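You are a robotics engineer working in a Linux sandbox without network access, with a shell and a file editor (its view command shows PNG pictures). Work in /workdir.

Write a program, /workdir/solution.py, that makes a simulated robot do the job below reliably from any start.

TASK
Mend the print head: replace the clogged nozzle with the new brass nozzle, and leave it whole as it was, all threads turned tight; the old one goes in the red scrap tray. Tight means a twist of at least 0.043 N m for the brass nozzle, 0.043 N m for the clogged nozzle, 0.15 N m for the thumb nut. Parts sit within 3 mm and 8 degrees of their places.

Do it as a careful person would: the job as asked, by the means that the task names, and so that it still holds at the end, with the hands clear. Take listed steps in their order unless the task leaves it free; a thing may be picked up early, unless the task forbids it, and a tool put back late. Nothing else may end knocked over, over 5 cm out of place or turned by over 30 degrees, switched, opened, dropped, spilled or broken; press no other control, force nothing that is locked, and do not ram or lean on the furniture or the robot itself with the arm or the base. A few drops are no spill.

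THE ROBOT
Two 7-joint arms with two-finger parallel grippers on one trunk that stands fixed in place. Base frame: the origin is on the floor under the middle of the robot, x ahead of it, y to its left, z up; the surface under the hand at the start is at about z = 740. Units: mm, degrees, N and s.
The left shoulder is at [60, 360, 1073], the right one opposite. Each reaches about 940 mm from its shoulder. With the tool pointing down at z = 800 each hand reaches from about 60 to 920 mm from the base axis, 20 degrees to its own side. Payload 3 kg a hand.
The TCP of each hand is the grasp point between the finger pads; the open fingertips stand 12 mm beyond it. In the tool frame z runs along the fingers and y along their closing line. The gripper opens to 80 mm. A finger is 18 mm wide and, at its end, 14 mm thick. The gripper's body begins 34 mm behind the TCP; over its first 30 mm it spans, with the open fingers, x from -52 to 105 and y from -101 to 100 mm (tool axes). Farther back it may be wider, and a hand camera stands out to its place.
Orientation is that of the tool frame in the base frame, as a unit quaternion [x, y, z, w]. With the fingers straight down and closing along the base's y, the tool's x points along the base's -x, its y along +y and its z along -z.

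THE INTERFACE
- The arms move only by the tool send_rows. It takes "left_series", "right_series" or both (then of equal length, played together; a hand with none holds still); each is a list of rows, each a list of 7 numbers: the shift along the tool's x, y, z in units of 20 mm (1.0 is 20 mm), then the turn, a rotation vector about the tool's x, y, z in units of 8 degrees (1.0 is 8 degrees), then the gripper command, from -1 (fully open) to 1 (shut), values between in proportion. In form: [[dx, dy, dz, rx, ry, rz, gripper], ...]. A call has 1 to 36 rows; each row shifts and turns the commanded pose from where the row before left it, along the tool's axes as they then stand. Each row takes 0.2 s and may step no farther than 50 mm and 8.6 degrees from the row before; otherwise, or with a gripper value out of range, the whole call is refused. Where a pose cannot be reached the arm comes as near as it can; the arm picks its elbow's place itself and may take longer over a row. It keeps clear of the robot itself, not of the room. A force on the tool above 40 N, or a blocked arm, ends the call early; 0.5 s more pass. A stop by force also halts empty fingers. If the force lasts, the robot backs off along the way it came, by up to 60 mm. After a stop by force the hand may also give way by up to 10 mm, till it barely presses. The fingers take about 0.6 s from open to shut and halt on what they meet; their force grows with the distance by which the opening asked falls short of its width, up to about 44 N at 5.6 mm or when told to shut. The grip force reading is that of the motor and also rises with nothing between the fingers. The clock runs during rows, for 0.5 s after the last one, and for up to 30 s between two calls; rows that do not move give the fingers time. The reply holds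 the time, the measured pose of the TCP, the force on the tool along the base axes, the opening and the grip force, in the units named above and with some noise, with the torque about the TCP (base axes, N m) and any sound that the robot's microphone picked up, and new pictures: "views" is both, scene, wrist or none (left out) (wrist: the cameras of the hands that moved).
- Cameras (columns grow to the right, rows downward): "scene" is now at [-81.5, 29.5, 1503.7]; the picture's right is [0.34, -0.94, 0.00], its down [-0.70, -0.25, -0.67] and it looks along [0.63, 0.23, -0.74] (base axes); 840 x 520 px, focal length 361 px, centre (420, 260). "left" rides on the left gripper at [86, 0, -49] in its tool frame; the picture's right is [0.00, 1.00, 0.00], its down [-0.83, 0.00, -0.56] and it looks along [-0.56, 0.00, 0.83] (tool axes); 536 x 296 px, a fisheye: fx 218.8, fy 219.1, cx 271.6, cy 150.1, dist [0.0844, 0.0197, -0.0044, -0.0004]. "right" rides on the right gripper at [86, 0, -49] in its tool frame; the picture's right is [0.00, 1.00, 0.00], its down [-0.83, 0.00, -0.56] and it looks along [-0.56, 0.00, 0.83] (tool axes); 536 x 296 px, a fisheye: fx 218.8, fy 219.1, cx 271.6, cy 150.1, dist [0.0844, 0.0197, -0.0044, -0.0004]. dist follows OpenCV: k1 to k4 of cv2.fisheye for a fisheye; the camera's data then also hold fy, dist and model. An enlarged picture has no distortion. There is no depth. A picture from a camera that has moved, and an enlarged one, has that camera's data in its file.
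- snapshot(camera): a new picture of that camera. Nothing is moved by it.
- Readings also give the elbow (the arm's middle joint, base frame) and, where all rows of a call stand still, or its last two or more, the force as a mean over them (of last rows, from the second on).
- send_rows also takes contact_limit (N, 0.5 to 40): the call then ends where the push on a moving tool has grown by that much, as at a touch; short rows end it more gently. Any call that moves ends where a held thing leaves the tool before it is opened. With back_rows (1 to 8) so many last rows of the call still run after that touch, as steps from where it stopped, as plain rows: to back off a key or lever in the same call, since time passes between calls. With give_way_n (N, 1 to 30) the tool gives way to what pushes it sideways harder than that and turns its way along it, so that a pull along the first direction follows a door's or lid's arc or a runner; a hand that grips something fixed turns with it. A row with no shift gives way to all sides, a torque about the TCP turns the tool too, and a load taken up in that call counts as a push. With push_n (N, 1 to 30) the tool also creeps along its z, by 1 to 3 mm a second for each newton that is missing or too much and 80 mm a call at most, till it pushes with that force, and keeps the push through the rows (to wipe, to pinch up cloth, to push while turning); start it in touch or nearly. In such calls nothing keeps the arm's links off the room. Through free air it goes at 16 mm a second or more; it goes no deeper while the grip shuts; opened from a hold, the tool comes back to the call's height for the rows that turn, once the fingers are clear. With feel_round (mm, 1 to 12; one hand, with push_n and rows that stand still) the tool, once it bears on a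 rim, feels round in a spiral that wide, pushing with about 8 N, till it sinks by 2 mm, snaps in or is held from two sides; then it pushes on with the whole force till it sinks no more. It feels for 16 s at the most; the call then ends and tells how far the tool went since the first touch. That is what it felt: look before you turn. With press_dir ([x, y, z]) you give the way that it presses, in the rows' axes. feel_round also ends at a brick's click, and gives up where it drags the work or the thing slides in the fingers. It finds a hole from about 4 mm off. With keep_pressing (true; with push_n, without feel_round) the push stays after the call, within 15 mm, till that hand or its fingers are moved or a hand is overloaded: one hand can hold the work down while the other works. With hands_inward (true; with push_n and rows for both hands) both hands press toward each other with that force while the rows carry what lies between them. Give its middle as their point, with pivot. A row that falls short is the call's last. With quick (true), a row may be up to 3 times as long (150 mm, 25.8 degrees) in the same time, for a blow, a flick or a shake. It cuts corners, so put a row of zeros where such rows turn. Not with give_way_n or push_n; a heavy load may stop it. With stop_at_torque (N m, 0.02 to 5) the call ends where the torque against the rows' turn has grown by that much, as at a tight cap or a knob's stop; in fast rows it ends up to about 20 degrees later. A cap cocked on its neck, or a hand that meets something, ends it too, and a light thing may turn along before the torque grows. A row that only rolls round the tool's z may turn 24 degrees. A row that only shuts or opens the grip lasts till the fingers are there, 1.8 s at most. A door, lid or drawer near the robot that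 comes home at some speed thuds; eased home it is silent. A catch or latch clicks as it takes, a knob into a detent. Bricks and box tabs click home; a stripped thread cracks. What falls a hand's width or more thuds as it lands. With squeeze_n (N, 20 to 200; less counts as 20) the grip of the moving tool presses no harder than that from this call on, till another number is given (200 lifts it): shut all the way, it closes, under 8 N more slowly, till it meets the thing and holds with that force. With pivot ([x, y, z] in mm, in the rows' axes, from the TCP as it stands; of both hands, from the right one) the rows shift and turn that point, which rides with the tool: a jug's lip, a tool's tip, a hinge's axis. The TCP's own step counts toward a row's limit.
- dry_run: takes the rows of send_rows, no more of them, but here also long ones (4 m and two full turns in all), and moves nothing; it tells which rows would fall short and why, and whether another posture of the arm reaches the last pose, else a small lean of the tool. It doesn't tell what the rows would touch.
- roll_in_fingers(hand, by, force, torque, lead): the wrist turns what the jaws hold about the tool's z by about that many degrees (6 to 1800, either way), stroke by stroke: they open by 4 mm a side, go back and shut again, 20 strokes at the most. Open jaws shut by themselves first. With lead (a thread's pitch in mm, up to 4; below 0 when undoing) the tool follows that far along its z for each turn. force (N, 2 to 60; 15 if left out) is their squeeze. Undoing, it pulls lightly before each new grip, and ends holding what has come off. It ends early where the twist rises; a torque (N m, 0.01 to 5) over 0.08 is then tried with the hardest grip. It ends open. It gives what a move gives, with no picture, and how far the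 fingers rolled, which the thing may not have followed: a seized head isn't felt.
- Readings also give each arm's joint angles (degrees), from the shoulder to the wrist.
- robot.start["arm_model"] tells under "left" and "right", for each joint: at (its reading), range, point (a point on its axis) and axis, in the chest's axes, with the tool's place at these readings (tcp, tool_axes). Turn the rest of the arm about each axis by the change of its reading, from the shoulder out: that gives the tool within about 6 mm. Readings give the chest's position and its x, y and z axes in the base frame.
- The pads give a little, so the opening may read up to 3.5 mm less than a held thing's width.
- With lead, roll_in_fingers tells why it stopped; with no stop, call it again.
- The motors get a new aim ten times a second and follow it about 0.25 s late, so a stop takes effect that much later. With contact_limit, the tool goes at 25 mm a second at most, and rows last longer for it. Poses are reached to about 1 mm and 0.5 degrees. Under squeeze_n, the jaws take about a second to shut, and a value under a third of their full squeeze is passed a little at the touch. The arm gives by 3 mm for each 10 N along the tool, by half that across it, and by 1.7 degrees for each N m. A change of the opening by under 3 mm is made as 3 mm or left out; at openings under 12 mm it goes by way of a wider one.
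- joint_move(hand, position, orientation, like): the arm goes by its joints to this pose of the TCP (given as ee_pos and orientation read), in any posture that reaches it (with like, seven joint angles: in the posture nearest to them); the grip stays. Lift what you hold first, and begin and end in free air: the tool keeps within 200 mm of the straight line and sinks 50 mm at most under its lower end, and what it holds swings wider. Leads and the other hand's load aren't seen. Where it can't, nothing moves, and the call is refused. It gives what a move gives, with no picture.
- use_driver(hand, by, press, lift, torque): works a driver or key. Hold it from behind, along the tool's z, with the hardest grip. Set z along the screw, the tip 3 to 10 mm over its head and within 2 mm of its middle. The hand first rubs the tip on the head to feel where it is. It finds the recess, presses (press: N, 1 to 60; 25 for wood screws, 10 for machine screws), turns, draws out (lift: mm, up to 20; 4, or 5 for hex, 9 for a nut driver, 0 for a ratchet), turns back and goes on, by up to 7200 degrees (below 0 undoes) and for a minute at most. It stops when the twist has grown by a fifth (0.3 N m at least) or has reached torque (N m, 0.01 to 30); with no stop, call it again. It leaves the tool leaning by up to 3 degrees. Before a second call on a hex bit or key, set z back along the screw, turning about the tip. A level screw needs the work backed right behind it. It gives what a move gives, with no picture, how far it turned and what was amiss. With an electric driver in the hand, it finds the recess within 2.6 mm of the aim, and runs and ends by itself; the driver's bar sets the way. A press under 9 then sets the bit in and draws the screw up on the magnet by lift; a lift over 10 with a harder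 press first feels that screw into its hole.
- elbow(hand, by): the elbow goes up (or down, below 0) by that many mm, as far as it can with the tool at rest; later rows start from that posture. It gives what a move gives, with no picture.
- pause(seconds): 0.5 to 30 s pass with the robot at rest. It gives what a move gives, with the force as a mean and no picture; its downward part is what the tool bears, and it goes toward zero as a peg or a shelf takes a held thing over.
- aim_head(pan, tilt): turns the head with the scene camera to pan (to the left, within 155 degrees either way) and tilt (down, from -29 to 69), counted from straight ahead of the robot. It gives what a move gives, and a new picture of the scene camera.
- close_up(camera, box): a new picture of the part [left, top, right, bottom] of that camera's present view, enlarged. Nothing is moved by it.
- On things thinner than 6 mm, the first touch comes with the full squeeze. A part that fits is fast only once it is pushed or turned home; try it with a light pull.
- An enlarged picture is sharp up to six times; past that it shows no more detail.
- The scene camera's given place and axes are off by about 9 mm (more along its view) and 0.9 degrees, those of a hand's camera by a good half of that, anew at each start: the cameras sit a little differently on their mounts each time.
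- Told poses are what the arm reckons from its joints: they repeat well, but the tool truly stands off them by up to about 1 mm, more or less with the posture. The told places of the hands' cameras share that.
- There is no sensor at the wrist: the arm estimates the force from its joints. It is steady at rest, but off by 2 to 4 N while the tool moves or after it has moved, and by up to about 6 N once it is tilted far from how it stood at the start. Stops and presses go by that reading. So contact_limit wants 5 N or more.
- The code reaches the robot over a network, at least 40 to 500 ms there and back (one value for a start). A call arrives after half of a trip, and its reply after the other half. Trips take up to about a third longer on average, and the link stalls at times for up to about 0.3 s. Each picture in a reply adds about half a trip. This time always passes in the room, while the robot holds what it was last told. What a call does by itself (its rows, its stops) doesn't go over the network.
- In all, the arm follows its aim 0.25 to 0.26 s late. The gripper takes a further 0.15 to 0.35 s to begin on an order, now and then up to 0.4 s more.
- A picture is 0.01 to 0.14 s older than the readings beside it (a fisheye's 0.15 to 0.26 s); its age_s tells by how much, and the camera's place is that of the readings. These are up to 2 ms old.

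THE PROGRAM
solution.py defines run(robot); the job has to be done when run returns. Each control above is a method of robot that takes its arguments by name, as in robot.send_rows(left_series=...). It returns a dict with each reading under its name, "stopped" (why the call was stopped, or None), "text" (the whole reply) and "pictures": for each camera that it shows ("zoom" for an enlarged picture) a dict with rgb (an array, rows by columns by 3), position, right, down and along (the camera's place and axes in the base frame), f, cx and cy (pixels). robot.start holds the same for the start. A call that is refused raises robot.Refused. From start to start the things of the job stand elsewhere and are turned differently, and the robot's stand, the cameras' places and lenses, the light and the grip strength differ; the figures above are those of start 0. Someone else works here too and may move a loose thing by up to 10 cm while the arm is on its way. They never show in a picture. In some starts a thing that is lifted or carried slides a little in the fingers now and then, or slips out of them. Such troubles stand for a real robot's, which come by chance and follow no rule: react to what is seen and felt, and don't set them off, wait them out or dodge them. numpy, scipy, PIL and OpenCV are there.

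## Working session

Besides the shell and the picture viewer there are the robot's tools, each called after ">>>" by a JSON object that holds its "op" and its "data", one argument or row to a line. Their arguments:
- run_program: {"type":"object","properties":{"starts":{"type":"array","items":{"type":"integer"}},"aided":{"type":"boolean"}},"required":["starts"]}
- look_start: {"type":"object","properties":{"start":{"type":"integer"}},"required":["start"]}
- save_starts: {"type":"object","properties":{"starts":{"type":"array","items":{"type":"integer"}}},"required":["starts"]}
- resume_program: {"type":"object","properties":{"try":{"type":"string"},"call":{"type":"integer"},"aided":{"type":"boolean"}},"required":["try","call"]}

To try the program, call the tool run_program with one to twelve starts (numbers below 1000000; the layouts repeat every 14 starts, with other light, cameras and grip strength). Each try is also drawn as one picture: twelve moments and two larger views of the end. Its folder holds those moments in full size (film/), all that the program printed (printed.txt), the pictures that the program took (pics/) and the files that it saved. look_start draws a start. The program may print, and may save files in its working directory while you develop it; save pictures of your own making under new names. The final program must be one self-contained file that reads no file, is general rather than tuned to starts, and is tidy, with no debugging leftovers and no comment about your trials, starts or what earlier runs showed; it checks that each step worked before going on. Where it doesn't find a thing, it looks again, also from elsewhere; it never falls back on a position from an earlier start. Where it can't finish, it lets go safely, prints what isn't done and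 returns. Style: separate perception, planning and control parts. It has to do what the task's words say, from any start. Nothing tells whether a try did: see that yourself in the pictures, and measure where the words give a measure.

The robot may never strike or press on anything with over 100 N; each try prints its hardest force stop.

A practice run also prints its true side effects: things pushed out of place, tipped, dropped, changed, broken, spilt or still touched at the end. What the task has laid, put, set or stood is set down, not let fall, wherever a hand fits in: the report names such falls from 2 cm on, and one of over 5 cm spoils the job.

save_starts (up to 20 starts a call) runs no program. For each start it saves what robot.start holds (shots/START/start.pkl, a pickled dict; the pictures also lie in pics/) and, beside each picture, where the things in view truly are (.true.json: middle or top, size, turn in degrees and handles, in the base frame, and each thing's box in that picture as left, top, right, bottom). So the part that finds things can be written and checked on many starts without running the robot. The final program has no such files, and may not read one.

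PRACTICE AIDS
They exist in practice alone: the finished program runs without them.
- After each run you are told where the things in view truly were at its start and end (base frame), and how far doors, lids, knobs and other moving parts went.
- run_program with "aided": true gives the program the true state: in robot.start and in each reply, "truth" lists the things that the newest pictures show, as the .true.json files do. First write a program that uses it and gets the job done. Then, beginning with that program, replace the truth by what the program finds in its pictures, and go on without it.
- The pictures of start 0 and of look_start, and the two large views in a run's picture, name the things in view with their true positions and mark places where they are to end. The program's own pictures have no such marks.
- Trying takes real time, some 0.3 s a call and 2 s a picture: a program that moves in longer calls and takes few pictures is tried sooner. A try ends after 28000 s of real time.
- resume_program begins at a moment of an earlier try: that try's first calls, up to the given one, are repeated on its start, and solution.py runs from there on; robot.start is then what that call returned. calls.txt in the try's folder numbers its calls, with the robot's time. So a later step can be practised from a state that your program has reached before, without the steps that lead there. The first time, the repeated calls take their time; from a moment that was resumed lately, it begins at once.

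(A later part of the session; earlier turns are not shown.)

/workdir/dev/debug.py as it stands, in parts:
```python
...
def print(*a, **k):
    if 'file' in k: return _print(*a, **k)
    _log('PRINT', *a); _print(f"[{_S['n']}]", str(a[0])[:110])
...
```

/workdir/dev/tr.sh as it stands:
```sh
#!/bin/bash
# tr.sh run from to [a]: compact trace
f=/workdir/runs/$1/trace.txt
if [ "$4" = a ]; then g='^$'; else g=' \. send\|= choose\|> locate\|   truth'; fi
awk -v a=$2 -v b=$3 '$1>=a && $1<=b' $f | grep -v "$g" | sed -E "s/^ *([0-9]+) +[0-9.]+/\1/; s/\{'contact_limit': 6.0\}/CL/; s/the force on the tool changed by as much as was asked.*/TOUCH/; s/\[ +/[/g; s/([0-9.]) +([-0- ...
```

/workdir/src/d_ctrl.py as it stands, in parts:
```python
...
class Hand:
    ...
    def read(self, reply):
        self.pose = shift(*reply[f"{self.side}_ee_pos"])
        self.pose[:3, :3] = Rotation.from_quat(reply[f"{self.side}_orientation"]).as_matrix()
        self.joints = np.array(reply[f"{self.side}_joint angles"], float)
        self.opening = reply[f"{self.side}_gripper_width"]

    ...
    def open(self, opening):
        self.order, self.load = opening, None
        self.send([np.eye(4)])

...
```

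>>> {"op": "run_program", "data": {
  "starts": [70,71,72,73,74,75,76,77,78,79,80,81],
  "aided": true
}}

```text
start 70: the program ran to its end; ended at 1130 s after 424 calls; force stops 0; side effects: none; picture: runs/037_start70/film.png
truly, at the start (base frame, mm): fan duct middle [680.0, 103.0, 846.0], turned -90.0 degrees; brass nozzle middle [575.0, 117.0, 746.0], turned -143.0 degrees; silicone sock middle [680.0, 100.0, 840.0], turned -90.0 degrees; thumb nut middle [680.0, 148.0, 852.0], turned -90.0 degrees; red scrap tray top [669.0, 293.0, 744.0], turned -59.0 degrees; red scrap tray middle [669.0, 293.0, 751.0], turned -59.0 degrees; leaflet middle [874.0, 108.0, 873.0], turned -90.0 degrees
truly, at the end (base frame, mm): fan duct middle [680.0, 103.0, 846.0], turned -90.0 degrees; brass nozzle middle [680.0, 100.0, 839.0], turned -114.0 degrees; thumb nut middle [680.0, 148.0, 852.0], turned 30.0 degrees; clogged nozzle middle [674.0, 296.0, 751.0], turned 120.0 degrees; red scrap tray top [669.0, 293.0, 744.0], turned -59.0 degrees
[344] Setback: the jaws have missed the thumb nut
[424] The print head is mended.
calls 424 time 1129.6 cpu 28

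start 71: the program ran to its end; ended at 1209 s after 418 calls; force stops 0; side effects: none; picture: runs/037_start71/film.png
truly, at the start (base frame, mm): fan duct middle [680.0, 53.0, 846.0], turned -90.0 degrees; brass nozzle middle [580.0, -33.0, 746.0], turned -104.0 degrees; thumb nut middle [680.0, 98.0, 852.0], turned -90.0 degrees; red scrap tray top [746.0, 204.0, 744.0], turned 170.0 degrees; red scrap tray middle [746.0, 204.0, 751.0], turned 170.0 degrees
truly, at the end (base frame, mm): fan duct middle [681.0, 53.0, 846.0], turned -90.0 degrees; brass nozzle middle [680.0, 50.0, 839.0], turned -155.0 degrees; thumb nut middle [680.0, 98.0, 852.0], turned 44.0 degrees; clogged nozzle middle [746.0, 204.0, 751.0], turned 149.0 degrees; red scrap tray top [747.0, 204.0, 744.0], turned 170.0 degrees
[418] The print head is mended.
calls 418 time 1209.0 cpu 27

start 72: the program ran to its end; ended at 1203 s after 440 calls; force stops 0; side effects: none; picture: runs/037_start72/film.png
truly, at the start (base frame, mm): fan duct middle [680.0, 103.0, 846.0], turned -90.0 degrees; brass nozzle middle [772.0, 28.0, 746.0], turned 20.0 degrees; thumb nut middle [680.0, 148.0, 852.0], turned -90.0 degrees; red scrap tray top [587.0, 240.0, 744.0], turned -88.0 degrees; red scrap tray middle [587.0, 240.0, 751.0], turned -88.0 degrees
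truly, at the end (base frame, mm): fan duct middle [680.0, 103.0, 846.0], turned -90.0 degrees; thumb nut middle [680.0, 148.0, 852.0], turned 45.0 degrees; clogged nozzle middle [584.0, 239.0, 751.0], turned 119.0 degrees; red scrap tray top [587.0, 239.0, 744.0], turned -88.0 degrees
[130] Setback: the silicone sock has slipped out of the fingers
[440] The print head is mended.
calls 440 time 1203.3 cpu 23

start 73: the program ran to its end; ended at 1160 s after 428 calls; force stops 0; side effects: none; picture: runs/037_start73/film.png
truly, at the start (base frame, mm): fan duct middle [730.0, 3.0, 846.0], turned -90.0 degrees; brass nozzle middle [693.0, -147.0, 746.0], turned -84.0 degrees; thumb nut middle [730.0, 48.0, 852.0], turned -90.0 degrees; red scrap tray top [751.0, 150.0, 744.0], turned -161.0 degrees; red scrap tray middle [751.0, 150.0, 751.0], turned -161.0 degrees
truly, at the end (base frame, mm): fan duct middle [730.0, 3.0, 846.0], turned -90.0 degrees; brass nozzle middle [730.0, 0.0, 839.0], turned 158.0 degrees; thumb nut middle [730.0, 48.0, 852.0], turned 86.0 degrees; clogged nozzle middle [751.0, 155.0, 751.0], turned 148.0 degrees; red scrap tray top [751.0, 150.0, 744.0], turned -161.0 degrees
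[428] The print head is mended.
calls 428 time 1159.5 cpu 28

start 74: the program ran to its end; ended at 1503 s after 490 calls; force stops 0; side effects: none; picture: runs/037_start74/film.png
truly, at the start (base frame, mm): fan duct middle [730.0, 53.0, 846.0], turned -90.0 degrees; brass nozzle middle [798.0, -153.0, 746.0], turned -140.0 degrees; silicone sock middle [730.0, 50.0, 840.0], turned -90.0 degrees; thumb nut middle [730.0, 98.0, 852.0], turned -90.0 degrees; red scrap tray top [851.0, -51.0, 744.0], turned -12.0 degrees
truly, at the end (base frame, mm): fan duct middle [730.0, 53.0, 846.0], turned -90.0 degrees; brass nozzle middle [730.0, 50.0, 839.0], turned -113.0 degrees; silicone sock middle [730.0, 50.0, 840.0], turned -55.0 degrees; thumb nut middle [730.0, 98.0, 852.0], turned 66.0 degrees; clogged nozzle middle [847.0, -43.0, 750.0], turned 85.0 degrees; red scrap tray top [851.0, -50.0, 744.0], turned -12.0 degrees
[490] The print head is mended.
calls 490 time 1503.1 cpu 113

start 75: the program ran to its end; ended at 1240 s after 414 calls; force stops 0; side effects: none; picture: runs/037_start75/film.png
truly, at the start (base frame, mm): fan duct middle [780.0, 53.0, 846.0], turned -90.0 degrees; brass nozzle middle [659.0, 108.0, 746.0], turned -82.0 degrees; thumb nut middle [780.0, 98.0, 852.0], turned -90.0 degrees; red scrap tray top [765.0, 280.0, 744.0], turned -105.0 degrees; red scrap tray middle [765.0, 280.0, 751.0], turned -105.0 degrees
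truly, at the end (base frame, mm): fan duct middle [780.0, 53.0, 846.0], turned -90.0 degrees; brass nozzle middle [780.0, 50.0, 839.0], turned -172.0 degrees; thumb nut middle [780.0, 98.0, 852.0], turned 84.0 degrees; clogged nozzle middle [764.0, 282.0, 751.0], turned 179.0 degrees; red scrap tray top [765.0, 280.0, 744.0], turned -105.0 degrees
[414] The print head is mended.
calls 414 time 1240.2 cpu 19

start 76: the program ran to its end; ended at 1230 s after 431 calls; force stops 0; side effects: none; picture: runs/037_start76/film.png
truly, at the start (base frame, mm): fan duct middle [680.0, 3.0, 846.0], turned -90.0 degrees; brass nozzle middle [614.0, -118.0, 746.0], turned -22.0 degrees; thumb nut middle [680.0, 48.0, 852.0], turned -90.0 degrees; red scrap tray top [638.0, 150.0, 744.0], turned 29.0 degrees; red scrap tray middle [638.0, 150.0, 751.0], turned 29.0 degrees
truly, at the end (base frame, mm): fan duct middle [680.0, 3.0, 846.0], turned -89.0 degrees; brass nozzle middle [680.0, 0.0, 839.0], turned -160.0 degrees; thumb nut middle [680.0, 48.0, 852.0], turned 49.0 degrees; clogged nozzle middle [637.0, 150.0, 751.0], turned 120.0 degrees; red scrap tray top [638.0, 150.0, 744.0], turned 29.0 degrees
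[431] The print head is mended.
calls 431 time 1229.8 cpu 21

start 77: the program ran to its end; ended at 1132 s after 429 calls; force stops 0; side effects: none; picture: runs/037_start77/film.png
truly, at the start (base frame, mm): fan duct middle [680.0, 3.0, 846.0], turned -90.0 degrees; brass nozzle middle [652.0, -235.0, 746.0], turned 96.0 degrees; thumb nut middle [680.0, 48.0, 852.0], turned -90.0 degrees; red scrap tray top [704.0, 260.0, 744.0], turned -89.0 degrees; red scrap tray middle [704.0, 260.0, 751.0], turned -89.0 degrees
truly, at the end (base frame, mm): fan duct middle [680.0, 3.0, 846.0], turned -90.0 degrees; brass nozzle middle [680.0, 0.0, 839.0], turned -126.0 degrees; thumb nut middle [680.0, 48.0, 852.0], turned 53.0 degrees; clogged nozzle middle [704.0, 268.0, 751.0], turned -62.0 degrees; red scrap tray top [704.0, 260.0, 744.0], turned -89.0 degrees
[429] The print head is mended.
calls 429 time 1132.4 cpu 27

start 78: the program ran to its end; ended at 1165 s after 413 calls; force stops 0; side effects: none; picture: runs/037_start78/film.png
truly, at the start (base frame, mm): fan duct middle [680.0, 53.0, 846.0], turned -90.0 degrees; brass nozzle middle [597.0, -73.0, 746.0], turned 51.0 degrees; silicone sock middle [680.0, 50.0, 840.0], turned -90.0 degrees; thumb nut middle [680.0, 98.0, 852.0], turned -90.0 degrees; red scrap tray top [717.0, 167.0, 744.0], turned 159.0 degrees; red scrap tray middle [717.0, 167.0, 751.0], turned 159.0 degrees
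truly, at the end (base frame, mm): fan duct middle [680.0, 53.0, 846.0], turned -90.0 degrees; brass nozzle middle [680.0, 50.0, 839.0], turned -157.0 degrees; thumb nut middle [680.0, 98.0, 852.0], turned 76.0 degrees; clogged nozzle middle [717.0, 169.0, 751.0], turned -29.0 degrees; red scrap tray top [717.0, 168.0, 744.0], turned 159.0 degrees
[413] The print head is mended.
calls 413 time 1164.6 cpu 20

start 79: the program ran to its end; ended at 1159 s after 458 calls; force stops 0; side effects: none; picture: runs/037_start79/film.png
truly, at the start (base frame, mm): fan duct middle [730.0, 53.0, 846.0], turned -90.0 degrees; thumb nut middle [730.0, 98.0, 852.0], turned -90.0 degrees; red scrap tray top [695.0, 276.0, 744.0], turned -83.0 degrees; red scrap tray middle [695.0, 276.0, 751.0], turned -83.0 degrees
truly, at the end (base frame, mm): fan duct middle [730.0, 53.0, 846.0], turned -90.0 degrees; thumb nut middle [730.0, 98.0, 852.0], turned 48.0 degrees; clogged nozzle middle [697.0, 279.0, 751.0], turned 118.0 degrees; red scrap tray top [695.0, 276.0, 744.0], turned -83.0 degrees
[458] The print head is mended.
calls 458 time 1159.0 cpu 46

start 80: the program ran to its end; ended at 1215 s after 408 calls; force stops 0; side effects: none; picture: runs/037_start80/film.png
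truly, at the start (base frame, mm): fan duct middle [780.0, 103.0, 846.0], turned -90.0 degrees; brass nozzle middle [708.0, 26.0, 746.0], turned -45.0 degrees; thumb nut middle [780.0, 148.0, 852.0], turned -90.0 degrees; red scrap tray top [703.0, 294.0, 744.0], turned -81.0 degrees; red scrap tray middle [703.0, 294.0, 751.0], turned -81.0 degrees
truly, at the end (base frame, mm): fan duct middle [780.0, 103.0, 846.0], turned -90.0 degrees; brass nozzle middle [780.0, 100.0, 839.0], turned -149.0 degrees; thumb nut middle [780.0, 148.0, 852.0], turned 16.0 degrees; clogged nozzle middle [703.0, 296.0, 751.0], turned 119.0 degrees; red scrap tray top [703.0, 294.0, 744.0], turned -81.0 degrees
[408] The print head is mended.
calls 408 time 1214.6 cpu 27

start 81: the program ran to its end; ended at 1204 s after 456 calls; force stops 0; side effects: none; picture: runs/037_start81/film.png
truly, at the start (base frame, mm): fan duct middle [549.0, 412.0, 846.0], turned -45.0 degrees; brass nozzle middle [526.0, 311.0, 746.0], turned -77.0 degrees; silicone sock middle [552.0, 410.0, 840.0], turned -45.0 degrees; thumb nut middle [518.0, 444.0, 852.0], turned -45.0 degrees; red scrap tray top [717.0, 367.0, 744.0], turned 0.0 degrees; leaflet middle [693.0, 733.0, 873.0], turned -34.0 degrees
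truly, at the end (base frame, mm): fan duct middle [549.0, 413.0, 846.0], turned -45.0 degrees; brass nozzle middle [552.0, 410.0, 839.0], turned 43.0 degrees; silicone sock middle [552.0, 410.0, 840.0], turned 0.0 degrees; thumb nut middle [518.0, 444.0, 852.0], turned -33.0 degrees; clogged nozzle middle [719.0, 371.0, 751.0], turned 150.0 degrees; red scrap tray top [717.0, 367.0, 744.0], turned 0.0 degrees
[174] Setback: Refused('it found no way there; nothing moved')
[455] The print head is mended.
calls 455 time 1203.5 cpu 39
```

```bash
cd /workdir; W=200 dev/tr.sh 037_start70 325 362 a | head -70; echo; W=220 dev/tr.sh 037_start81 160 190 a | head -60
```

```text
325   . send l 1  [680.4 99.1 876.8] s90 l-0 w 49.1 F [0.1 -1.3 -1.5]
326   . send l 1  [680.2 99.9 875.7] s90 l0 w 49.1 F [1. 0.4 -1.5]
327    . send l 9 CL [679.5 99.6 857.3] s90 l-0 w 49.1 F [0.9 -3. -1.3]
328    . send l 4 CL [680.7 99.4 854.2] s90 l0 w 49.1 F [-1.8 -2.4 0.2]
328   = lower left [680.2 99.5 853.1]z[-1 0 -100]y90 3 2 -> 1.11
328  = seat  -> True
328  > fasten left duct
329   . send l 8 {'push_n': 8, 'press_dir': '..'} [680.8 99.3 854.] s90 l0 w 49.1 F [-7.1 -0.1 9.]
330   . send l 6 {'push_n': 1, 'press_dir': '..'} [680.8 99.3 854.] s90 l0 w 49.1 F [-3.6 -1.6 1.5]
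331   . send l 1  [680.8 99.4 854.] s90 l0 w 62.1 F [0.3 -1.1 -0.8]
332   . send l 6  [680.8 99.4 884.6] s90 l0 w 62.1 F [2. 0. -0.3]
332   > inspect_seat left duct
333    = on_seat pic334 duct [680.2 99.8 838.6]z[0 0 100]y90 -> (-0.60 0.79)
333       truth [680.0, 103.0, 846.0] yaw -90.0 tilt 0
333   = inspect_seat  -> -0.60
333 > put_on nut
333  > pick left nut mounting_grips
333   > descend left nut .
333    = choose left (nut) -> <c0.5 [579.9 39.9 759.4] s-180 l-0 w37 q[33,36,-1,113,1,32,31]>
333    = choose left (nut) -> <c0.5 [579.9 39.9 759.4] s-180 l-0 w37 q[33,36,-1,113,1,32,31]>
334    . send l 27  [580.1 39.8 791.5] s-179 l-0 w 37.2 F [-0.4 0.7 0.] [29 36 2 113 -3 32 35]
335    . send l 1  [580.4 39.4 791.7] s-180 l-0 w 37.2 F [-0.5 -0.1 -0.7]
336    . send l 1  [580. 40. 791.5] s-180 l0 w 37.2 F [0. -0.8 -2.1]
337    . send l 1  [579.9 40.1 791.4] s-180 l0 w 37.2 F [0.1 -0.7 -2.1]
338    . send l 1  [579.9 39.5 791.6] s-180 l-0 w 37.2 F [0.4 -1.1 -1.6]
339    . send l 2  [579.8 39.4 791.4] s-180 l-0 w 37.2 F [0.6 -0.7 -1.4]
339    > locate left nut
340       located [579.4 39.9 740.7]z[0 0 100]y91 truth [579.0, 40.0, 748.0] 46.0 0
340    = choose left (nut) -> <c0.0 [579.4 39.9 759.5] s-179 l0 w37 q[31,36,1,113,-1,32,33]>
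341    . send l 1  [579.6 40.3 791.3] s-179 l-0 w 37.2 F [0. -0.9 -2.7]
342     . send l 7 CL [579.9 39.1 764.1] s-179 l0 w 37.2 F [0. -2.2 0.8]
343     . send l 4 CL [579.7 39.9 759.7] s-179 l0 w 37.2 F [0.2 -1.1 -0.3]
343    = lower left [579.4 39.9 759.5]z[0 0 -100]y-179 2 -> 0.24
343   = descend  -> <c0.0 [579.4 39.9 759.5] s-179 l0 w37 q[31,36,1,113,-1,32,33]>
344   . send l 1 {'squeeze_n': 200.0} [579.7 39.9 759.8] s-179 l0 w 0.0 F [0.3 -1.2 -0.3]
344  ! pick Setback('the jaws have missed the thumb nut')
344 ! put_on Setback('the jaws have missed the thumb nut')
344 PRINT Setback: the jaws have missed the thumb nut
344 > back_off
345  . send l 1  [579.6 39.9 759.8] s-179 l0 w 26.0 F [0.2 -1.2 -0.3]
346  . send l 6  [579.3 40.8 794.4] s-179 l0 w 26.0 F [0. -0.9 -3.5]
346 > take_stock
346  = choose left -> <c0.1 [620.2 99.7 1025.6] s-180 l-0 w80 q[22,14,3,107,-1,59,26]>
347  . send l 12  [620.2 99.1 1025.8] s-180 l-0 w 80.1 F [0.8 0.1 -1.7]
348  . send l 2  [620.1 98.9 1025.6] s-180 l-0 w 80.1 F [0.6 -0.2 -1.4]
348  > locate left tray
349   = search pic350 tray 740.59  -> ((0.63 [669.3 292.4 740.8]z[0 0 100]y121) (0.62 [669.3 292.4 740.8]z[0 0 100]y121) (0.54 [671. 290.1 740.5]z[0 0 100]y121) (0.38 [664.5 271.8 740.6]z[0 0 100]y-14
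349      truth [669.0, 293.0, 751.0] yaw -59.0 tilt 0 mine [669.4 292.4 752.3] tilt 0.1
349     located [669.5 292.8 740.4]z[0 0 100]y121 truth [669.0, 293.0, 751.0] -59.0 0
349  > locate left nut
350   = search pic351 nut 740.59  -> ((0.86 [586.3 -11.5 740.6]z[0 0 100]y-48) (0.85 [586.3 -11.5 740.6]z[0 0 100]y-48) (0.43 [587.8 -14. 757.7]z[0 0 -100]y-47) (0.42 [587.8 -14. 757.7]z[0 0 -100]y-47
350      truth [585.0, -12.0, 748.0] yaw 42.0 tilt 0 mine [586.3 -11.5 749.2] tilt 0.0
350   > locate left nut False
351      located [586.3 -11.5 740.6]z[0 0 100]y-48 truth [585.0, -12.0, 748.0] 42.0 0
351     located [586.3 -11.5 740.6]z[0 0 100]y-48 truth [585.0, -12.0, 748.0] 42.0 0
351  > locate left clogged
352     located [658.2 286.6 751.1]z[87 50 0]y-120 truth [674.0, 296.0, 751.0] 120.0 90
352 > put_on nut
352  > pick left nut mounting_grips
352   > descend left nut .
352    = choose left (nut) -> <c0.2 [586.3 -11.5 759.4] s177 l-0 w37 q[34,40,2,105,-2,36,34]>
352    = choose left (nut) -> <c0.2 [586.3 -11.5 759.4] s177 l-0 w37 q[34,40,2,105,-2,36,34]>
353    . send l 12  [586.4 -10.7 791.9] s177 l0 w 37.4 F [-1.4 -0.4 -0.5]
354    . send l 1  [586.2 -10.9 791.8] s177 l0 w 37.4 F [-1.1 -0.9 -0.3]
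355    . send l 1  [586.5 -11.8 790.5] s177 l-0 w 37.4 F [-1.3 0.2 -1.8]
356    . send l 1  [586. -11. 791.8] s177 l-0 w 37.4 F [-0.4 0.6 -1.2]
357    . send l 2  [585.9 -11. 791.7] s177 l-0 w 37.4 F [-0.6 0.6 -1.2]
357    > locate left nut
358       located [585.3 -11.7 740.7]z[0 0 100]y-47 truth [585.0, -12.0, 748.0] 42.0 0
358    = choose left (nut) -> <c0.0 [585.3 -11.7 759.5] s178 l-0 w37 q[34,40,2,105,-2,36,34]>

160   . send l 1  [551.3 410.1 855.3] s59 l0 w 25.0 F [-1.1 -0.1 2.2]
161   . send l 1  [551.9 409.7 855.2] s59 l-0 w 25.0 F [-0.7 0.1 0.8]
162   . roll l 0 {'by': -360, 'lead': -0.8, 'force': 26} [551.8 410.3 856.3] s-121 l0 w 20.2 F [0.1 -0.3 2.7] [29 16 -33 138 17 30 41]  {'fingers rolled': -360.0, 'strokes': 3}
163   . send l 12  [552. 410.4 856.1] s74 l0 w 25.0 F [0.7 0.1 2.3]
164   . send l 1  [552. 410.4 856.5] s74 l-0 w 25.0 F [-0.9 -1.1 2.1]
165   . send l 1  [552. 410.5 855.6] s74 l-0 w 25.0 F [-0.3 -0.1 3.1]
166   . send l 1  [551.3 410.2 855.] s74 l0 w 25.0 F [-0.3 -0.1 2.9]
167   . roll l 0 {'by': -360, 'lead': -0.8, 'force': 26} [551.6 409.9 855.9] s-106 l0 w 19.8 F [-0.5 -0.5 1.5] [26 15 -30 138 15 30 57]  {'fingers rolled': -360.0, 'strokes': 3}
168   . send l 13  [551.3 410.4 855.6] s74 l0 w 25.0 F [0.3 -1.8 1.5] [-4 13 -1 139 0   28 -112]
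169   . roll l 0 {'by': -360, 'lead': -0.8, 'force': 26} [551.8 410. 861.8] s-36 l-0 w 12.2 F [-1.5 -1.4 0.5] [45 19 -48 137 27 33 119] it has come off its thread and is still held {'fingers rolled': -250.0, 'strokes': 2
170   . send l 1 {'squeeze_n': 200.0} [551.8 410. 861.7] s-36 l-0 w 11.8 F [-1.6 -1.5 0.6]
171   . send l 11  [551.4 410.2 893.5] s-36 l-0 w 11.8 F [-1.1 -0.2 1.9]
172   = in_hand pic173 clogged [-0.5 -0.1 31.2]z[0 0 -100]y90 -> ([-0.5 -0. 32.7]z[0 0 -100]y90 True)
172      truth [551.0, 410.0, 879.0] yaw -156.0 tilt 1 mine [550.9 410.4 879.3] tilt 0.3 intool [-0.1 0.3 14.5]
172  > scrap
172   > set_down left <lambda> .
172    = choose left -> <c3.0 [717.5 372.3 769.] s-120 l45 w25 q[-12,60,2,67,31,86,38]>
173    . elbo l 0 {'by': 300} [551.4 410.3 893.5] s-36 l-0 w 11.8 F [-1.3 -0.1 2.] [59 18 -63 137 27 38 118]
173    ROUTE NONE
173    > swing_over left <c3.0 [717.5 372.3 769.] s-120 l45 w25 q[-12,60,2,67,31,86,38]>
174     . send l 7  [537.4 408.5 1040.4] s-36 l-0 w 11.8 F [-1.7 0.6 1.3]
174     REFUSED joint_move it found no way there; nothing moved
174    ! swing_over Refused('it found no way there; nothing moved') ^^^^^^^^^^^^^^^^^^^^^^^^^^^^^^^^^^^^^^^^^^^^^
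174   ! set_down Refused('it found no way there; nothing moved') ^^^^^^^^^^^^^^^^^^^^^^^^^^^^^^^^^^^^^^^^^^^^^
174  ! scrap Refused('it found no way there; nothing moved') ^^^^^^^^^^^^^^^^^^^^^^^^^^^^^^^^^^^^^^^^^^^^^
174 ! take_off Refused('it found no way there; nothing moved') ^^^^^^^^^^^^^^^^^^^^^^^^^^^^^^^^^^^^^^^^^^^^^
174 PRINT Setback: Refused('it found no way there; nothing moved')
174 > back_off
174 > take_stock
174  = choose left -> <c0.6 [509.3 367.8 1025.] s-135 l0 w80 q[-1,-14,0,141,0,53,44]>
175  . elbo l 0 {'by': 300} [537.9 408.9 1039.8] s-36 l-0 w 11.8 F [-1.2 -0.7 0.5] [102 26 -112 133 27 61 118]
176  . send l 23  [509.5 367.7 1025.4] s-135 l0 w 11.8 F [-1.2 -0.7 0.1] [59 -26 -58 140 -26 57 64]
177  . send l 1  [509.4 367.5 1025.3] s-135 l0 w 11.8 F [-0.6 0.2 -0.2]
178  . send l 2  [509.4 367.5 1025.4] s-135 l0 w 11.8 F [-0.6 0.3 -0.3]
178  > locate left tray
179     located [714.1 367.6 740.3]z[0 0 100]y180 truth [717.0, 367.0, 751.0] 0.0 0
179  > locate left duct
180     located [452.4 368. 740.]z[0 0 100]y180 truth [449.0, 367.0, 748.0] 0.0 0
180  > locate left sock
181     located [439.3 524.2 740.]z[0 0 100]y-156 truth [439.0, 523.0, 752.0] 30.0 0
181  > locate left nut
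182     located [595.3 256.1 740.]z[0 0 100]y179 truth [595.0, 255.0, 748.0] -45.0 0
182  > locate left brass
183   = search pic184 brass 740.03  -> ((0.53 [529.1 293.9 746.5]z[-19 98 0]y-86) (0.14 [535.4 296. 746.5]z[-39 92 0]y107) (0.00 [530.8 346.9 746.5]z[-30 -96 0]y-109))
183      truth [526.0, 311.0, 746.0] yaw -77.0 tilt 90 mine [525.5 312.1 746.5] tilt 90.0
183     located [529.1 293.9 746.5]z[-19 98 0]y-92 truth [526.0, 311.0, 746.0] -77.0 90
183 > take_off clogged
183  > scrap
183   > set_down left <lambda> .
183    = choose left -> <c3.1 [716.9 372.3 769.] s-120 l45 w25 q[-11,59,1,68,31,86,38]>
184    . elbo l 0 {'by': 300} [509.3 367.3 1025.3] s-135 l0 w 11.8 F [-0.5 -1.8 1.7] [42 -18 -42 140 -14 54 55]
185    . send l 17  [717.1 373.4 800.9] s-120 l45 w 11.8 F [0.5 0.5 0.9] [1 61 -19 67 47 92 32]
186    . send l 1  [716. 372.7 800.6] s-120 l45 w 11.8 F [1.7 3.1 0.4]
187    . send l 1  [716.8 372.1 800.8] s-120 l45 w 11.8 F [0.4 2. -0.2]
188    . send l 2  [716.8 372.1 800.8] s-120 l45 w 11.8 F [0.3 1.9 -0.1]
189    = in_hand pic190 clogged [-0.5 -0. 32.7]z[0 0 -100]y90 -> ([-0.5 0.1 32.7]z[0 0 -100]y90 True)
189       truth [712.0, 363.0, 790.0] yaw 128.0 tilt 45 mine [711.8 363.8 790.5] tilt 45.1 intool [-0.4 -0.4 14.9]
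189    > locate left tray
190       located [717.1 367.4 740.3]z[0 0 100]y180 truth [717.0, 367.0, 751.0] 0.0 0
190    = choose left -> <c2.7 [720.1 372. 769.] s-120 l45 w25 q[-11,60,1,66,32,87,38]>
```

```bash
cd /workdir && for r in runs/037_*; do echo "$r: $(grep -A1 'on_seat' $r/trace.txt | grep -E 'on_seat|truth' | sed -E 's/^ *[0-9]+ +[0-9.]+ +//; s/= on_seat pic[0-9]+ //; s/\[[^]]*\]z\[[^]]*\]y-?[0-9]+//; s/truth \[[0-9., -]*, ([0-9.]+)\].*/T\1/' | tr '\n' ' ' | cut -c1-330)"; done
```

```text
runs/037_start70: brass  -> (-0.13 0.00)  T746.0 brass  -> (2.57 0.95)  T841.0 brass  -> (-0.26 0.98)  T839.0 sock  -> (0.20 0.87)  T840.0 duct  -> (-0.60 0.79)  T846.0 nut  -> (5.44 0.93)  T857.0 nut  -> (-0.04 0.91)  T852.0 
runs/037_start71: brass  -> (-0.26 0.00)  T746.0 brass  -> (3.13 0.99)  T841.0 brass  -> (0.15 0.99)  T839.0 sock  -> (0.01 0.65)  T840.0 duct  -> (-0.22 0.76)  T846.0 nut  -> (4.64 0.91)  T857.0 nut  -> (-0.13 0.77)  T852.0 
runs/037_start72: brass  -> (-0.91 0.00)  T746.0 sock  -> (-0.37 0.00)  brass  -> (2.88 0.95)  T841.0 brass  -> (-0.78 0.94)  T839.0 sock  -> (-0.95 0.00)  sock  -> (-1.90 0.00)  sock  -> (-2.06 0.00)  sock  -> (-1.90 0.00)  sock  -> (0.04 0.66)  T840.0 duct  -> (-0.27 0.74)  T846.0 nut  -> (4.79 0.98)  T857.0 nut  -> (-0.41 0.42)  T852.0 
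runs/037_start73: brass  -> (0.69 0.00)  T746.0 clogged  -> (6.41 0.02)  brass  -> (3.68 0.82)  T841.0 brass  -> (-0.18 0.88)  T839.0 sock  -> (-0.05 0.70)  T840.0 duct  -> (-0.07 0.78)  T846.0 nut  -> (4.68 0.94)  T857.0 nut  -> (0.39 0.93)  T852.0 
runs/037_start74: brass  -> (-0.33 0.00)  T746.0 brass  -> (3.01 0.75)  T841.0 brass  -> (0.30 0.89)  T839.0 sock  -> (0.29 0.60)  T840.0 duct  -> (-0.07 0.74)  T846.0 nut  -> (5.08 0.67)  T857.0 nut  -> (0.24 0.90)  T852.0 
runs/037_start75: brass  -> (-0.67 0.00)  T746.0 brass  -> (0.34 0.00)  T746.0 brass  -> (3.61 0.77)  T841.0 brass  -> (-0.17 0.92)  T839.0 sock  -> (-0.20 0.62)  T840.0 duct  -> (0.08 0.79)  T846.0 nut  -> (5.02 0.95)  T857.0 nut  -> (0.32 0.92)  T852.0 
runs/037_start76: brass  -> (-0.15 0.00)  T746.0 brass  -> (3.09 0.98)  T841.0 brass  -> (0.39 1.00)  T839.0 sock  -> (0.20 0.71)  T840.0 duct  -> (0.06 0.84)  T846.0 nut  -> (5.02 0.97)  T857.0 nut  -> (0.31 0.90)  T852.0 
runs/037_start77: brass  -> (-1.71 0.00)  T746.0 brass  -> (2.79 0.91)  T841.0 brass  -> (0.25 0.95)  T839.0 sock  -> (-0.36 0.78)  T840.0 duct  -> (-0.13 0.80)  T846.0 nut  -> (5.15 0.98)  T857.0 nut  -> (0.27 0.93)  T852.0 
runs/037_start78: brass  -> (1.88 0.00)  T746.0 brass  -> (1.13 0.00)  T746.0 brass  -> (-0.08 0.00)  T746.0 brass  -> (3.11 0.76)  T841.0 brass  -> (0.00 0.73)  T839.0 sock  -> (-0.38 0.62)  T840.0 duct  -> (-0.35 0.69)  T846.0 nut  -> (4.96 0.77)  T857.0 nut  -> (0.47 0.80)  T852.0 
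runs/037_start79: brass  -> (-0.23 0.00)  brass  -> (0.98 0.00)  T746.0 brass  -> (3.24 0.92)  T841.0 brass  -> (0.56 0.95)  T839.0 sock  -> (-0.15 0.70)  T840.0 duct  -> (-0.36 0.78)  T846.0 nut  -> (5.20 0.87)  T857.0 nut  -> (0.10 0.99)  T852.0 
runs/037_start80: brass  -> (-0.87 0.00)  T746.0 brass  -> (2.81 0.54)  T841.0 brass  -> (0.39 0.92)  T839.0 sock  -> (-0.02 0.62)  T840.0 duct  -> (-0.54 0.80)  T846.0 nut  -> (4.99 0.84)  T857.0 nut  -> (0.38 0.91)  T852.0 
runs/037_start81: brass  -> (0.83 0.00)  T746.0 brass  -> (2.74 0.83)  T841.0 brass  -> (0.13 0.84)  T839.0 sock  -> (0.11 0.61)  T840.0 duct  -> (-0.52 0.58)  T846.0 nut  -> (5.03 0.73)  T857.0 nut  -> (-0.07 0.71)  T852.0 
```

```bash
cd /workdir && cp -r src /tmp/src_037 && awk 'length>120{print FILENAME":"FNR": "length}' src/*.py | tr '\n' ' '; echo; python - <<'E'
import re,ast,collections
src=''.join(open(f'/workdir/src/{n}.py').read() for n in ('a_head','b_percep','c_plan','d_ctrl','e_job'))
t=ast.parse(src)
names=[]
for n in ast.walk(t):
    if isinstance(n,(ast.FunctionDef,ast.ClassDef)): names.append(n.name)
for n in t.body:
    if isinstance(n,ast.Assign):
        for x in n.targets:
            for y in ast.walk(x):
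                if isinstance(y,ast.Name): names.append(y.id)
for n in sorted(set(names)):
    c=len(re.findall(r'\b'+n+r'\b',src))
    if c<2: print('unused',n)
E
which black ruff autopep8 flake8 pyflakes pylint 2>/dev/null
```

```text
src/a_head.py:192: 123 src/a_head.py:194: 125 src/a_head.py:206: 127 src/b_percep.py:154: 126 src/b_percep.py:164: 123 src/b_percep.py:356: 121 src/b_percep.py:377: 127 src/c_plan.py:85: 122 src/c_plan.py:116: 123 src/c_plan.py:147: 124 src/c_plan.py:152: 138 src/c_plan.py:157: 133 src/c_plan.py:176: 123 src/c_plan.py:196: 125 src/c_plan.py:230: 122 src/c_plan.py:236: 130 src/c_plan.py:269: 129 src/c_plan.py:271: 132 src/c_plan.py:301: 126 src/c_plan.py:337: 121 src/c_plan.py:348: 127 src/c_plan.py:357: 135 src/c_plan.py:370: 137 src/c_plan.py:373: 129 src/c_plan.py:408: 121 src/c_plan.py:418: 124 src/c_plan.py:443: 121 src/c_plan.py:451: 133 src/c_plan.py:465: 123 src/d_ctrl.py:118: 122 src/d_ctrl.py:154: 127 src/d_ctrl.py:175: 125 src/e_job.py:15: 122 src/e_job.py:17: 131 src/e_job.py:18: 136 src/e_job.py:89: 133 src/e_job.py:222: 123 src/e_job.py:231: 130 src/e_job.py:251: 121 src/e_job.py:257: 121 src/e_job.py:263: 124 src/e_job.py:383: 128 src/e_job.py:385: 138 src/e_job.py:407: 122 src/e_job.py:410: 135 src/e_job.py:457: 137 
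unused __post_init__
```

>>> {"op": "run_program", "data": {
  "starts": [82,83,84,85,86,87,88,89,90,91,92,93],
  "aided": true
}}

```text
start 82: the program ran to its end; ended at 1279 s after 475 calls; force stops 1, the hardest at 40 N; side effects: none; picture: runs/038_start82/film.png
truly, at the start (base frame, mm): fan duct middle [730.0, -47.0, 846.0], turned -90.0 degrees; brass nozzle middle [819.0, 24.0, 746.0], turned -93.0 degrees; thumb nut middle [730.0, -2.0, 852.0], turned -90.0 degrees; red scrap tray top [692.0, 146.0, 744.0], turned -67.0 degrees; red scrap tray middle [692.0, 146.0, 751.0], turned -67.0 degrees
truly, at the end (base frame, mm): fan duct middle [730.0, -47.0, 846.0], turned -90.0 degrees; brass nozzle middle [730.0, -50.0, 839.0], turned -170.0 degrees; thumb nut middle [730.0, -2.0, 852.0], turned 31.0 degrees; clogged nozzle middle [695.0, 146.0, 751.0], turned -60.0 degrees; red scrap tray top [692.0, 146.0, 744.0], turned -67.0 degrees
[475] The print head is mended.
calls 475 time 1279.3 cpu 33

start 83: the program ran to its end; ended at 1167 s after 402 calls; force stops 0; side effects: none; picture: runs/038_start83/film.png
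truly, at the start (base frame, mm): fan duct middle [680.0, 3.0, 846.0], turned -90.0 degrees; brass nozzle middle [588.0, -166.0, 746.0], turned 137.0 degrees; thumb nut middle [680.0, 48.0, 852.0], turned -90.0 degrees; red scrap tray top [629.0, 159.0, 744.0], turned 44.0 degrees; red scrap tray middle [629.0, 159.0, 751.0], turned 44.0 degrees
truly, at the end (base frame, mm): fan duct middle [680.0, 3.0, 846.0], turned -90.0 degrees; brass nozzle middle [680.0, 0.0, 839.0], turned -158.0 degrees; thumb nut middle [680.0, 48.0, 852.0], turned 59.0 degrees; clogged nozzle middle [632.0, 162.0, 751.0], turned 119.0 degrees; red scrap tray top [629.0, 159.0, 744.0], turned 44.0 degrees
[402] The print head is mended.
calls 402 time 1167.2 cpu 21

start 84: the program ran to its end; ended at 1412 s after 499 calls; force stops 0; side effects: none; picture: runs/038_start84/film.png
truly, at the start (base frame, mm): fan duct middle [680.0, 103.0, 846.0], turned -90.0 degrees; brass nozzle middle [575.0, 117.0, 746.0], turned -143.0 degrees; silicone sock middle [680.0, 100.0, 840.0], turned -90.0 degrees; thumb nut middle [680.0, 148.0, 852.0], turned -90.0 degrees; red scrap tray top [669.0, 293.0, 744.0], turned -59.0 degrees; red scrap tray middle [669.0, 293.0, 751.0], turned -59.0 degrees
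truly, at the end (base frame, mm): fan duct middle [680.0, 102.0, 846.0], turned -90.0 degrees; brass nozzle middle [680.0, 100.0, 839.0], turned -160.0 degrees; thumb nut middle [680.0, 148.0, 852.0], turned 65.0 degrees; clogged nozzle middle [672.0, 294.0, 750.0], turned -60.0 degrees; red scrap tray top [669.0, 293.0, 744.0], turned -59.0 degrees
[182] Setback: the clogged nozzle has not come off its thread
[214] Setback: the clogged nozzle has not come off its thread
[499] The print head is mended.
calls 499 time 1411.6 cpu 31

start 85: the program ran to its end; ended at 1082 s after 423 calls; force stops 0; side effects: none; picture: runs/038_start85/film.png
truly, at the start (base frame, mm): fan duct middle [680.0, 53.0, 846.0], turned -90.0 degrees; brass nozzle middle [580.0, -33.0, 746.0], turned -104.0 degrees; thumb nut middle [680.0, 98.0, 852.0], turned -90.0 degrees; red scrap tray top [746.0, 204.0, 744.0], turned 170.0 degrees
truly, at the end (base frame, mm): fan duct middle [680.0, 53.0, 846.0], turned -90.0 degrees; brass nozzle middle [680.0, 50.0, 839.0], turned -172.0 degrees; thumb nut middle [680.0, 98.0, 852.0], turned 55.0 degrees; clogged nozzle middle [746.0, 205.0, 751.0], turned 149.0 degrees; red scrap tray top [747.0, 204.0, 744.0], turned 170.0 degrees
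[423] The print head is mended.
calls 423 time 1081.7 cpu 28

start 86: the program ran to its end; ended at 1112 s after 419 calls; force stops 0; side effects: none; picture: runs/038_start86/film.png
truly, at the start (base frame, mm): fan duct middle [680.0, 103.0, 846.0], turned -90.0 degrees; brass nozzle middle [772.0, 28.0, 746.0], turned 20.0 degrees; silicone sock middle [680.0, 100.0, 840.0], turned -90.0 degrees; thumb nut middle [680.0, 148.0, 852.0], turned -90.0 degrees; red scrap tray top [587.0, 240.0, 744.0], turned -88.0 degrees; red scrap tray middle [587.0, 240.0, 751.0], turned -88.0 degrees
truly, at the end (base frame, mm): fan duct middle [680.0, 103.0, 846.0], turned -90.0 degrees; thumb nut middle [680.0, 148.0, 852.0], turned 50.0 degrees; clogged nozzle middle [585.0, 240.0, 751.0], turned 118.0 degrees; red scrap tray top [587.0, 240.0, 744.0], turned -88.0 degrees
[419] The print head is mended.
calls 419 time 1112.1 cpu 29

start 87: the program ran to its end; ended at 1062 s after 416 calls; force stops 0; side effects: none; picture: runs/038_start87/film.png
truly, at the start (base frame, mm): fan duct middle [730.0, 3.0, 846.0], turned -90.0 degrees; brass nozzle middle [693.0, -147.0, 746.0], turned -84.0 degrees; thumb nut middle [730.0, 48.0, 852.0], turned -90.0 degrees; red scrap tray top [751.0, 150.0, 744.0], turned -161.0 degrees; red scrap tray middle [751.0, 150.0, 751.0], turned -161.0 degrees
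truly, at the end (base frame, mm): fan duct middle [730.0, 3.0, 846.0], turned -90.0 degrees; brass nozzle middle [730.0, 0.0, 839.0], turned 131.0 degrees; thumb nut middle [730.0, 48.0, 852.0], turned 49.0 degrees; clogged nozzle middle [755.0, 154.0, 751.0], turned -30.0 degrees; red scrap tray top [751.0, 150.0, 744.0], turned -161.0 degrees
[416] The print head is mended.
calls 416 time 1061.7 cpu 29

start 88: the program ran to its end; ended at 1193 s after 467 calls; force stops 0; side effects: none; picture: runs/038_start88/film.png
truly, at the start (base frame, mm): fan duct middle [730.0, 53.0, 846.0], turned -90.0 degrees; brass nozzle middle [798.0, -153.0, 746.0], turned -140.0 degrees; thumb nut middle [730.0, 98.0, 852.0], turned -90.0 degrees; red scrap tray top [851.0, -51.0, 744.0], turned -12.0 degrees
truly, at the end (base frame, mm): fan duct middle [730.0, 53.0, 846.0], turned -90.0 degrees; brass nozzle middle [730.0, 50.0, 839.0], turned 42.0 degrees; thumb nut middle [730.0, 98.0, 852.0], turned 86.0 degrees; clogged nozzle middle [819.0, -45.0, 751.0], turned -91.0 degrees; red scrap tray top [851.0, -51.0, 744.0], turned -12.0 degrees
[467] The print head is mended.
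calls 467 time 1193.1 cpu 28

start 89: the program ran to its end; ended at 1643 s after 792 calls; force stops 0; side effects: none; picture: runs/038_start89/film.png
truly, at the start (base frame, mm): fan duct middle [780.0, 53.0, 846.0], turned -90.0 degrees; brass nozzle middle [659.0, 108.0, 746.0], turned -82.0 degrees; thumb nut middle [780.0, 98.0, 852.0], turned -90.0 degrees; red scrap tray top [765.0, 280.0, 744.0], turned -105.0 degrees
truly, at the end (base frame, mm): fan duct middle [684.0, 88.0, 748.0], turned 150.0 degrees; brass nozzle middle [780.0, 50.0, 839.0], turned -162.0 degrees; silicone sock middle [780.0, 50.0, 840.0], turned 147.0 degrees; thumb nut middle [660.0, 170.0, 748.0], turned 72.0 degrees; red scrap tray top [765.0, 279.0, 744.0], turned -105.0 degrees
[365] Setback: the fan duct does not come to lie in a way that lets it be fitted
[452] Setback: the fan duct does not come to lie in a way that lets it be fitted
[530] Setback: the fan duct does not come to lie in a way that lets it be fitted
[620] Setback: the fan duct does not come to lie in a way that lets it be fitted
[703] Setback: the fan duct does not come to lie in a way that lets it be fitted
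[788] Setback: the fan duct does not come to lie in a way that lets it be fitted
[792] Not done: fit the fan duct; fit the thumb nut; check the clogged nozzle in the tray
calls 792 time 1642.7 cpu 105

start 90: the program ran to its end; ended at 1100 s after 422 calls; force stops 0; side effects: none; picture: runs/038_start90/film.png
truly, at the start (base frame, mm): fan duct middle [680.0, 3.0, 846.0], turned -90.0 degrees; brass nozzle middle [614.0, -118.0, 746.0], turned -22.0 degrees; silicone sock middle [680.0, 0.0, 840.0], turned -90.0 degrees; thumb nut middle [680.0, 48.0, 852.0], turned -90.0 degrees; red scrap tray top [638.0, 151.0, 744.0], turned 29.0 degrees; red scrap tray middle [638.0, 151.0, 751.0], turned 29.0 degrees
truly, at the end (base frame, mm): fan duct middle [680.0, 3.0, 846.0], turned -90.0 degrees; brass nozzle middle [680.0, 0.0, 839.0], turned -158.0 degrees; silicone sock middle [680.0, 0.0, 840.0], turned -29.0 degrees; thumb nut middle [680.0, 48.0, 852.0], turned 51.0 degrees; clogged nozzle middle [639.0, 150.0, 751.0], turned 120.0 degrees; red scrap tray top [637.0, 151.0, 744.0], turned 29.0 degrees
[422] The print head is mended.
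calls 422 time 1099.8 cpu 19

start 91: the program ran to its end; ended at 1117 s after 432 calls; force stops 0; side effects: none; picture: runs/038_start91/film.png
truly, at the start (base frame, mm): fan duct middle [680.0, 3.0, 846.0], turned -90.0 degrees; brass nozzle middle [652.0, -235.0, 746.0], turned 96.0 degrees; thumb nut middle [680.0, 48.0, 852.0], turned -90.0 degrees; red scrap tray top [704.0, 260.0, 744.0], turned -89.0 degrees; red scrap tray middle [704.0, 260.0, 751.0], turned -89.0 degrees
truly, at the end (base frame, mm): fan duct middle [680.0, 3.0, 846.0], turned -90.0 degrees; brass nozzle middle [680.0, 0.0, 839.0], turned -172.0 degrees; thumb nut middle [680.0, 48.0, 852.0], turned 56.0 degrees; clogged nozzle middle [706.0, 261.0, 750.0], turned 120.0 degrees; red scrap tray top [704.0, 260.0, 744.0], turned -89.0 degrees
[432] The print head is mended.
calls 432 time 1117.2 cpu 28

start 92: the program ran to its end; ended at 1196 s after 445 calls; force stops 0; side effects: none; picture: runs/038_start92/film.png
truly, at the start (base frame, mm): fan duct middle [680.0, 53.0, 846.0], turned -90.0 degrees; brass nozzle middle [597.0, -73.0, 746.0], turned 51.0 degrees; silicone sock middle [680.0, 50.0, 840.0], turned -90.0 degrees; thumb nut middle [680.0, 98.0, 852.0], turned -90.0 degrees; red scrap tray top [717.0, 167.0, 744.0], turned 159.0 degrees; red scrap tray middle [717.0, 167.0, 751.0], turned 159.0 degrees
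truly, at the end (base frame, mm): fan duct middle [680.0, 53.0, 846.0], turned -90.0 degrees; brass nozzle middle [680.0, 50.0, 839.0], turned -162.0 degrees; thumb nut middle [680.0, 98.0, 852.0], turned 63.0 degrees; clogged nozzle middle [717.0, 169.0, 751.0], turned 149.0 degrees; red scrap tray top [717.0, 167.0, 744.0], turned 159.0 degrees
[445] The print head is mended.
calls 445 time 1195.8 cpu 24

start 93: the program ran to its end; ended at 1311 s after 496 calls; force stops 0; side effects: none; picture: runs/038_start93/film.png
truly, at the start (base frame, mm): fan duct middle [730.0, 53.0, 846.0], turned -90.0 degrees; thumb nut middle [730.0, 98.0, 852.0], turned -90.0 degrees; red scrap tray top [695.0, 276.0, 744.0], turned -83.0 degrees; red scrap tray middle [695.0, 276.0, 751.0], turned -83.0 degrees
truly, at the end (base frame, mm): fan duct middle [730.0, 53.0, 846.0], turned -90.0 degrees; thumb nut middle [730.0, 98.0, 852.0], turned 46.0 degrees; clogged nozzle middle [697.0, 278.0, 751.0], turned 120.0 degrees; red scrap tray top [695.0, 277.0, 744.0], turned -83.0 degrees
[496] The print head is mended.
calls 496 time 1311.4 cpu 62
```

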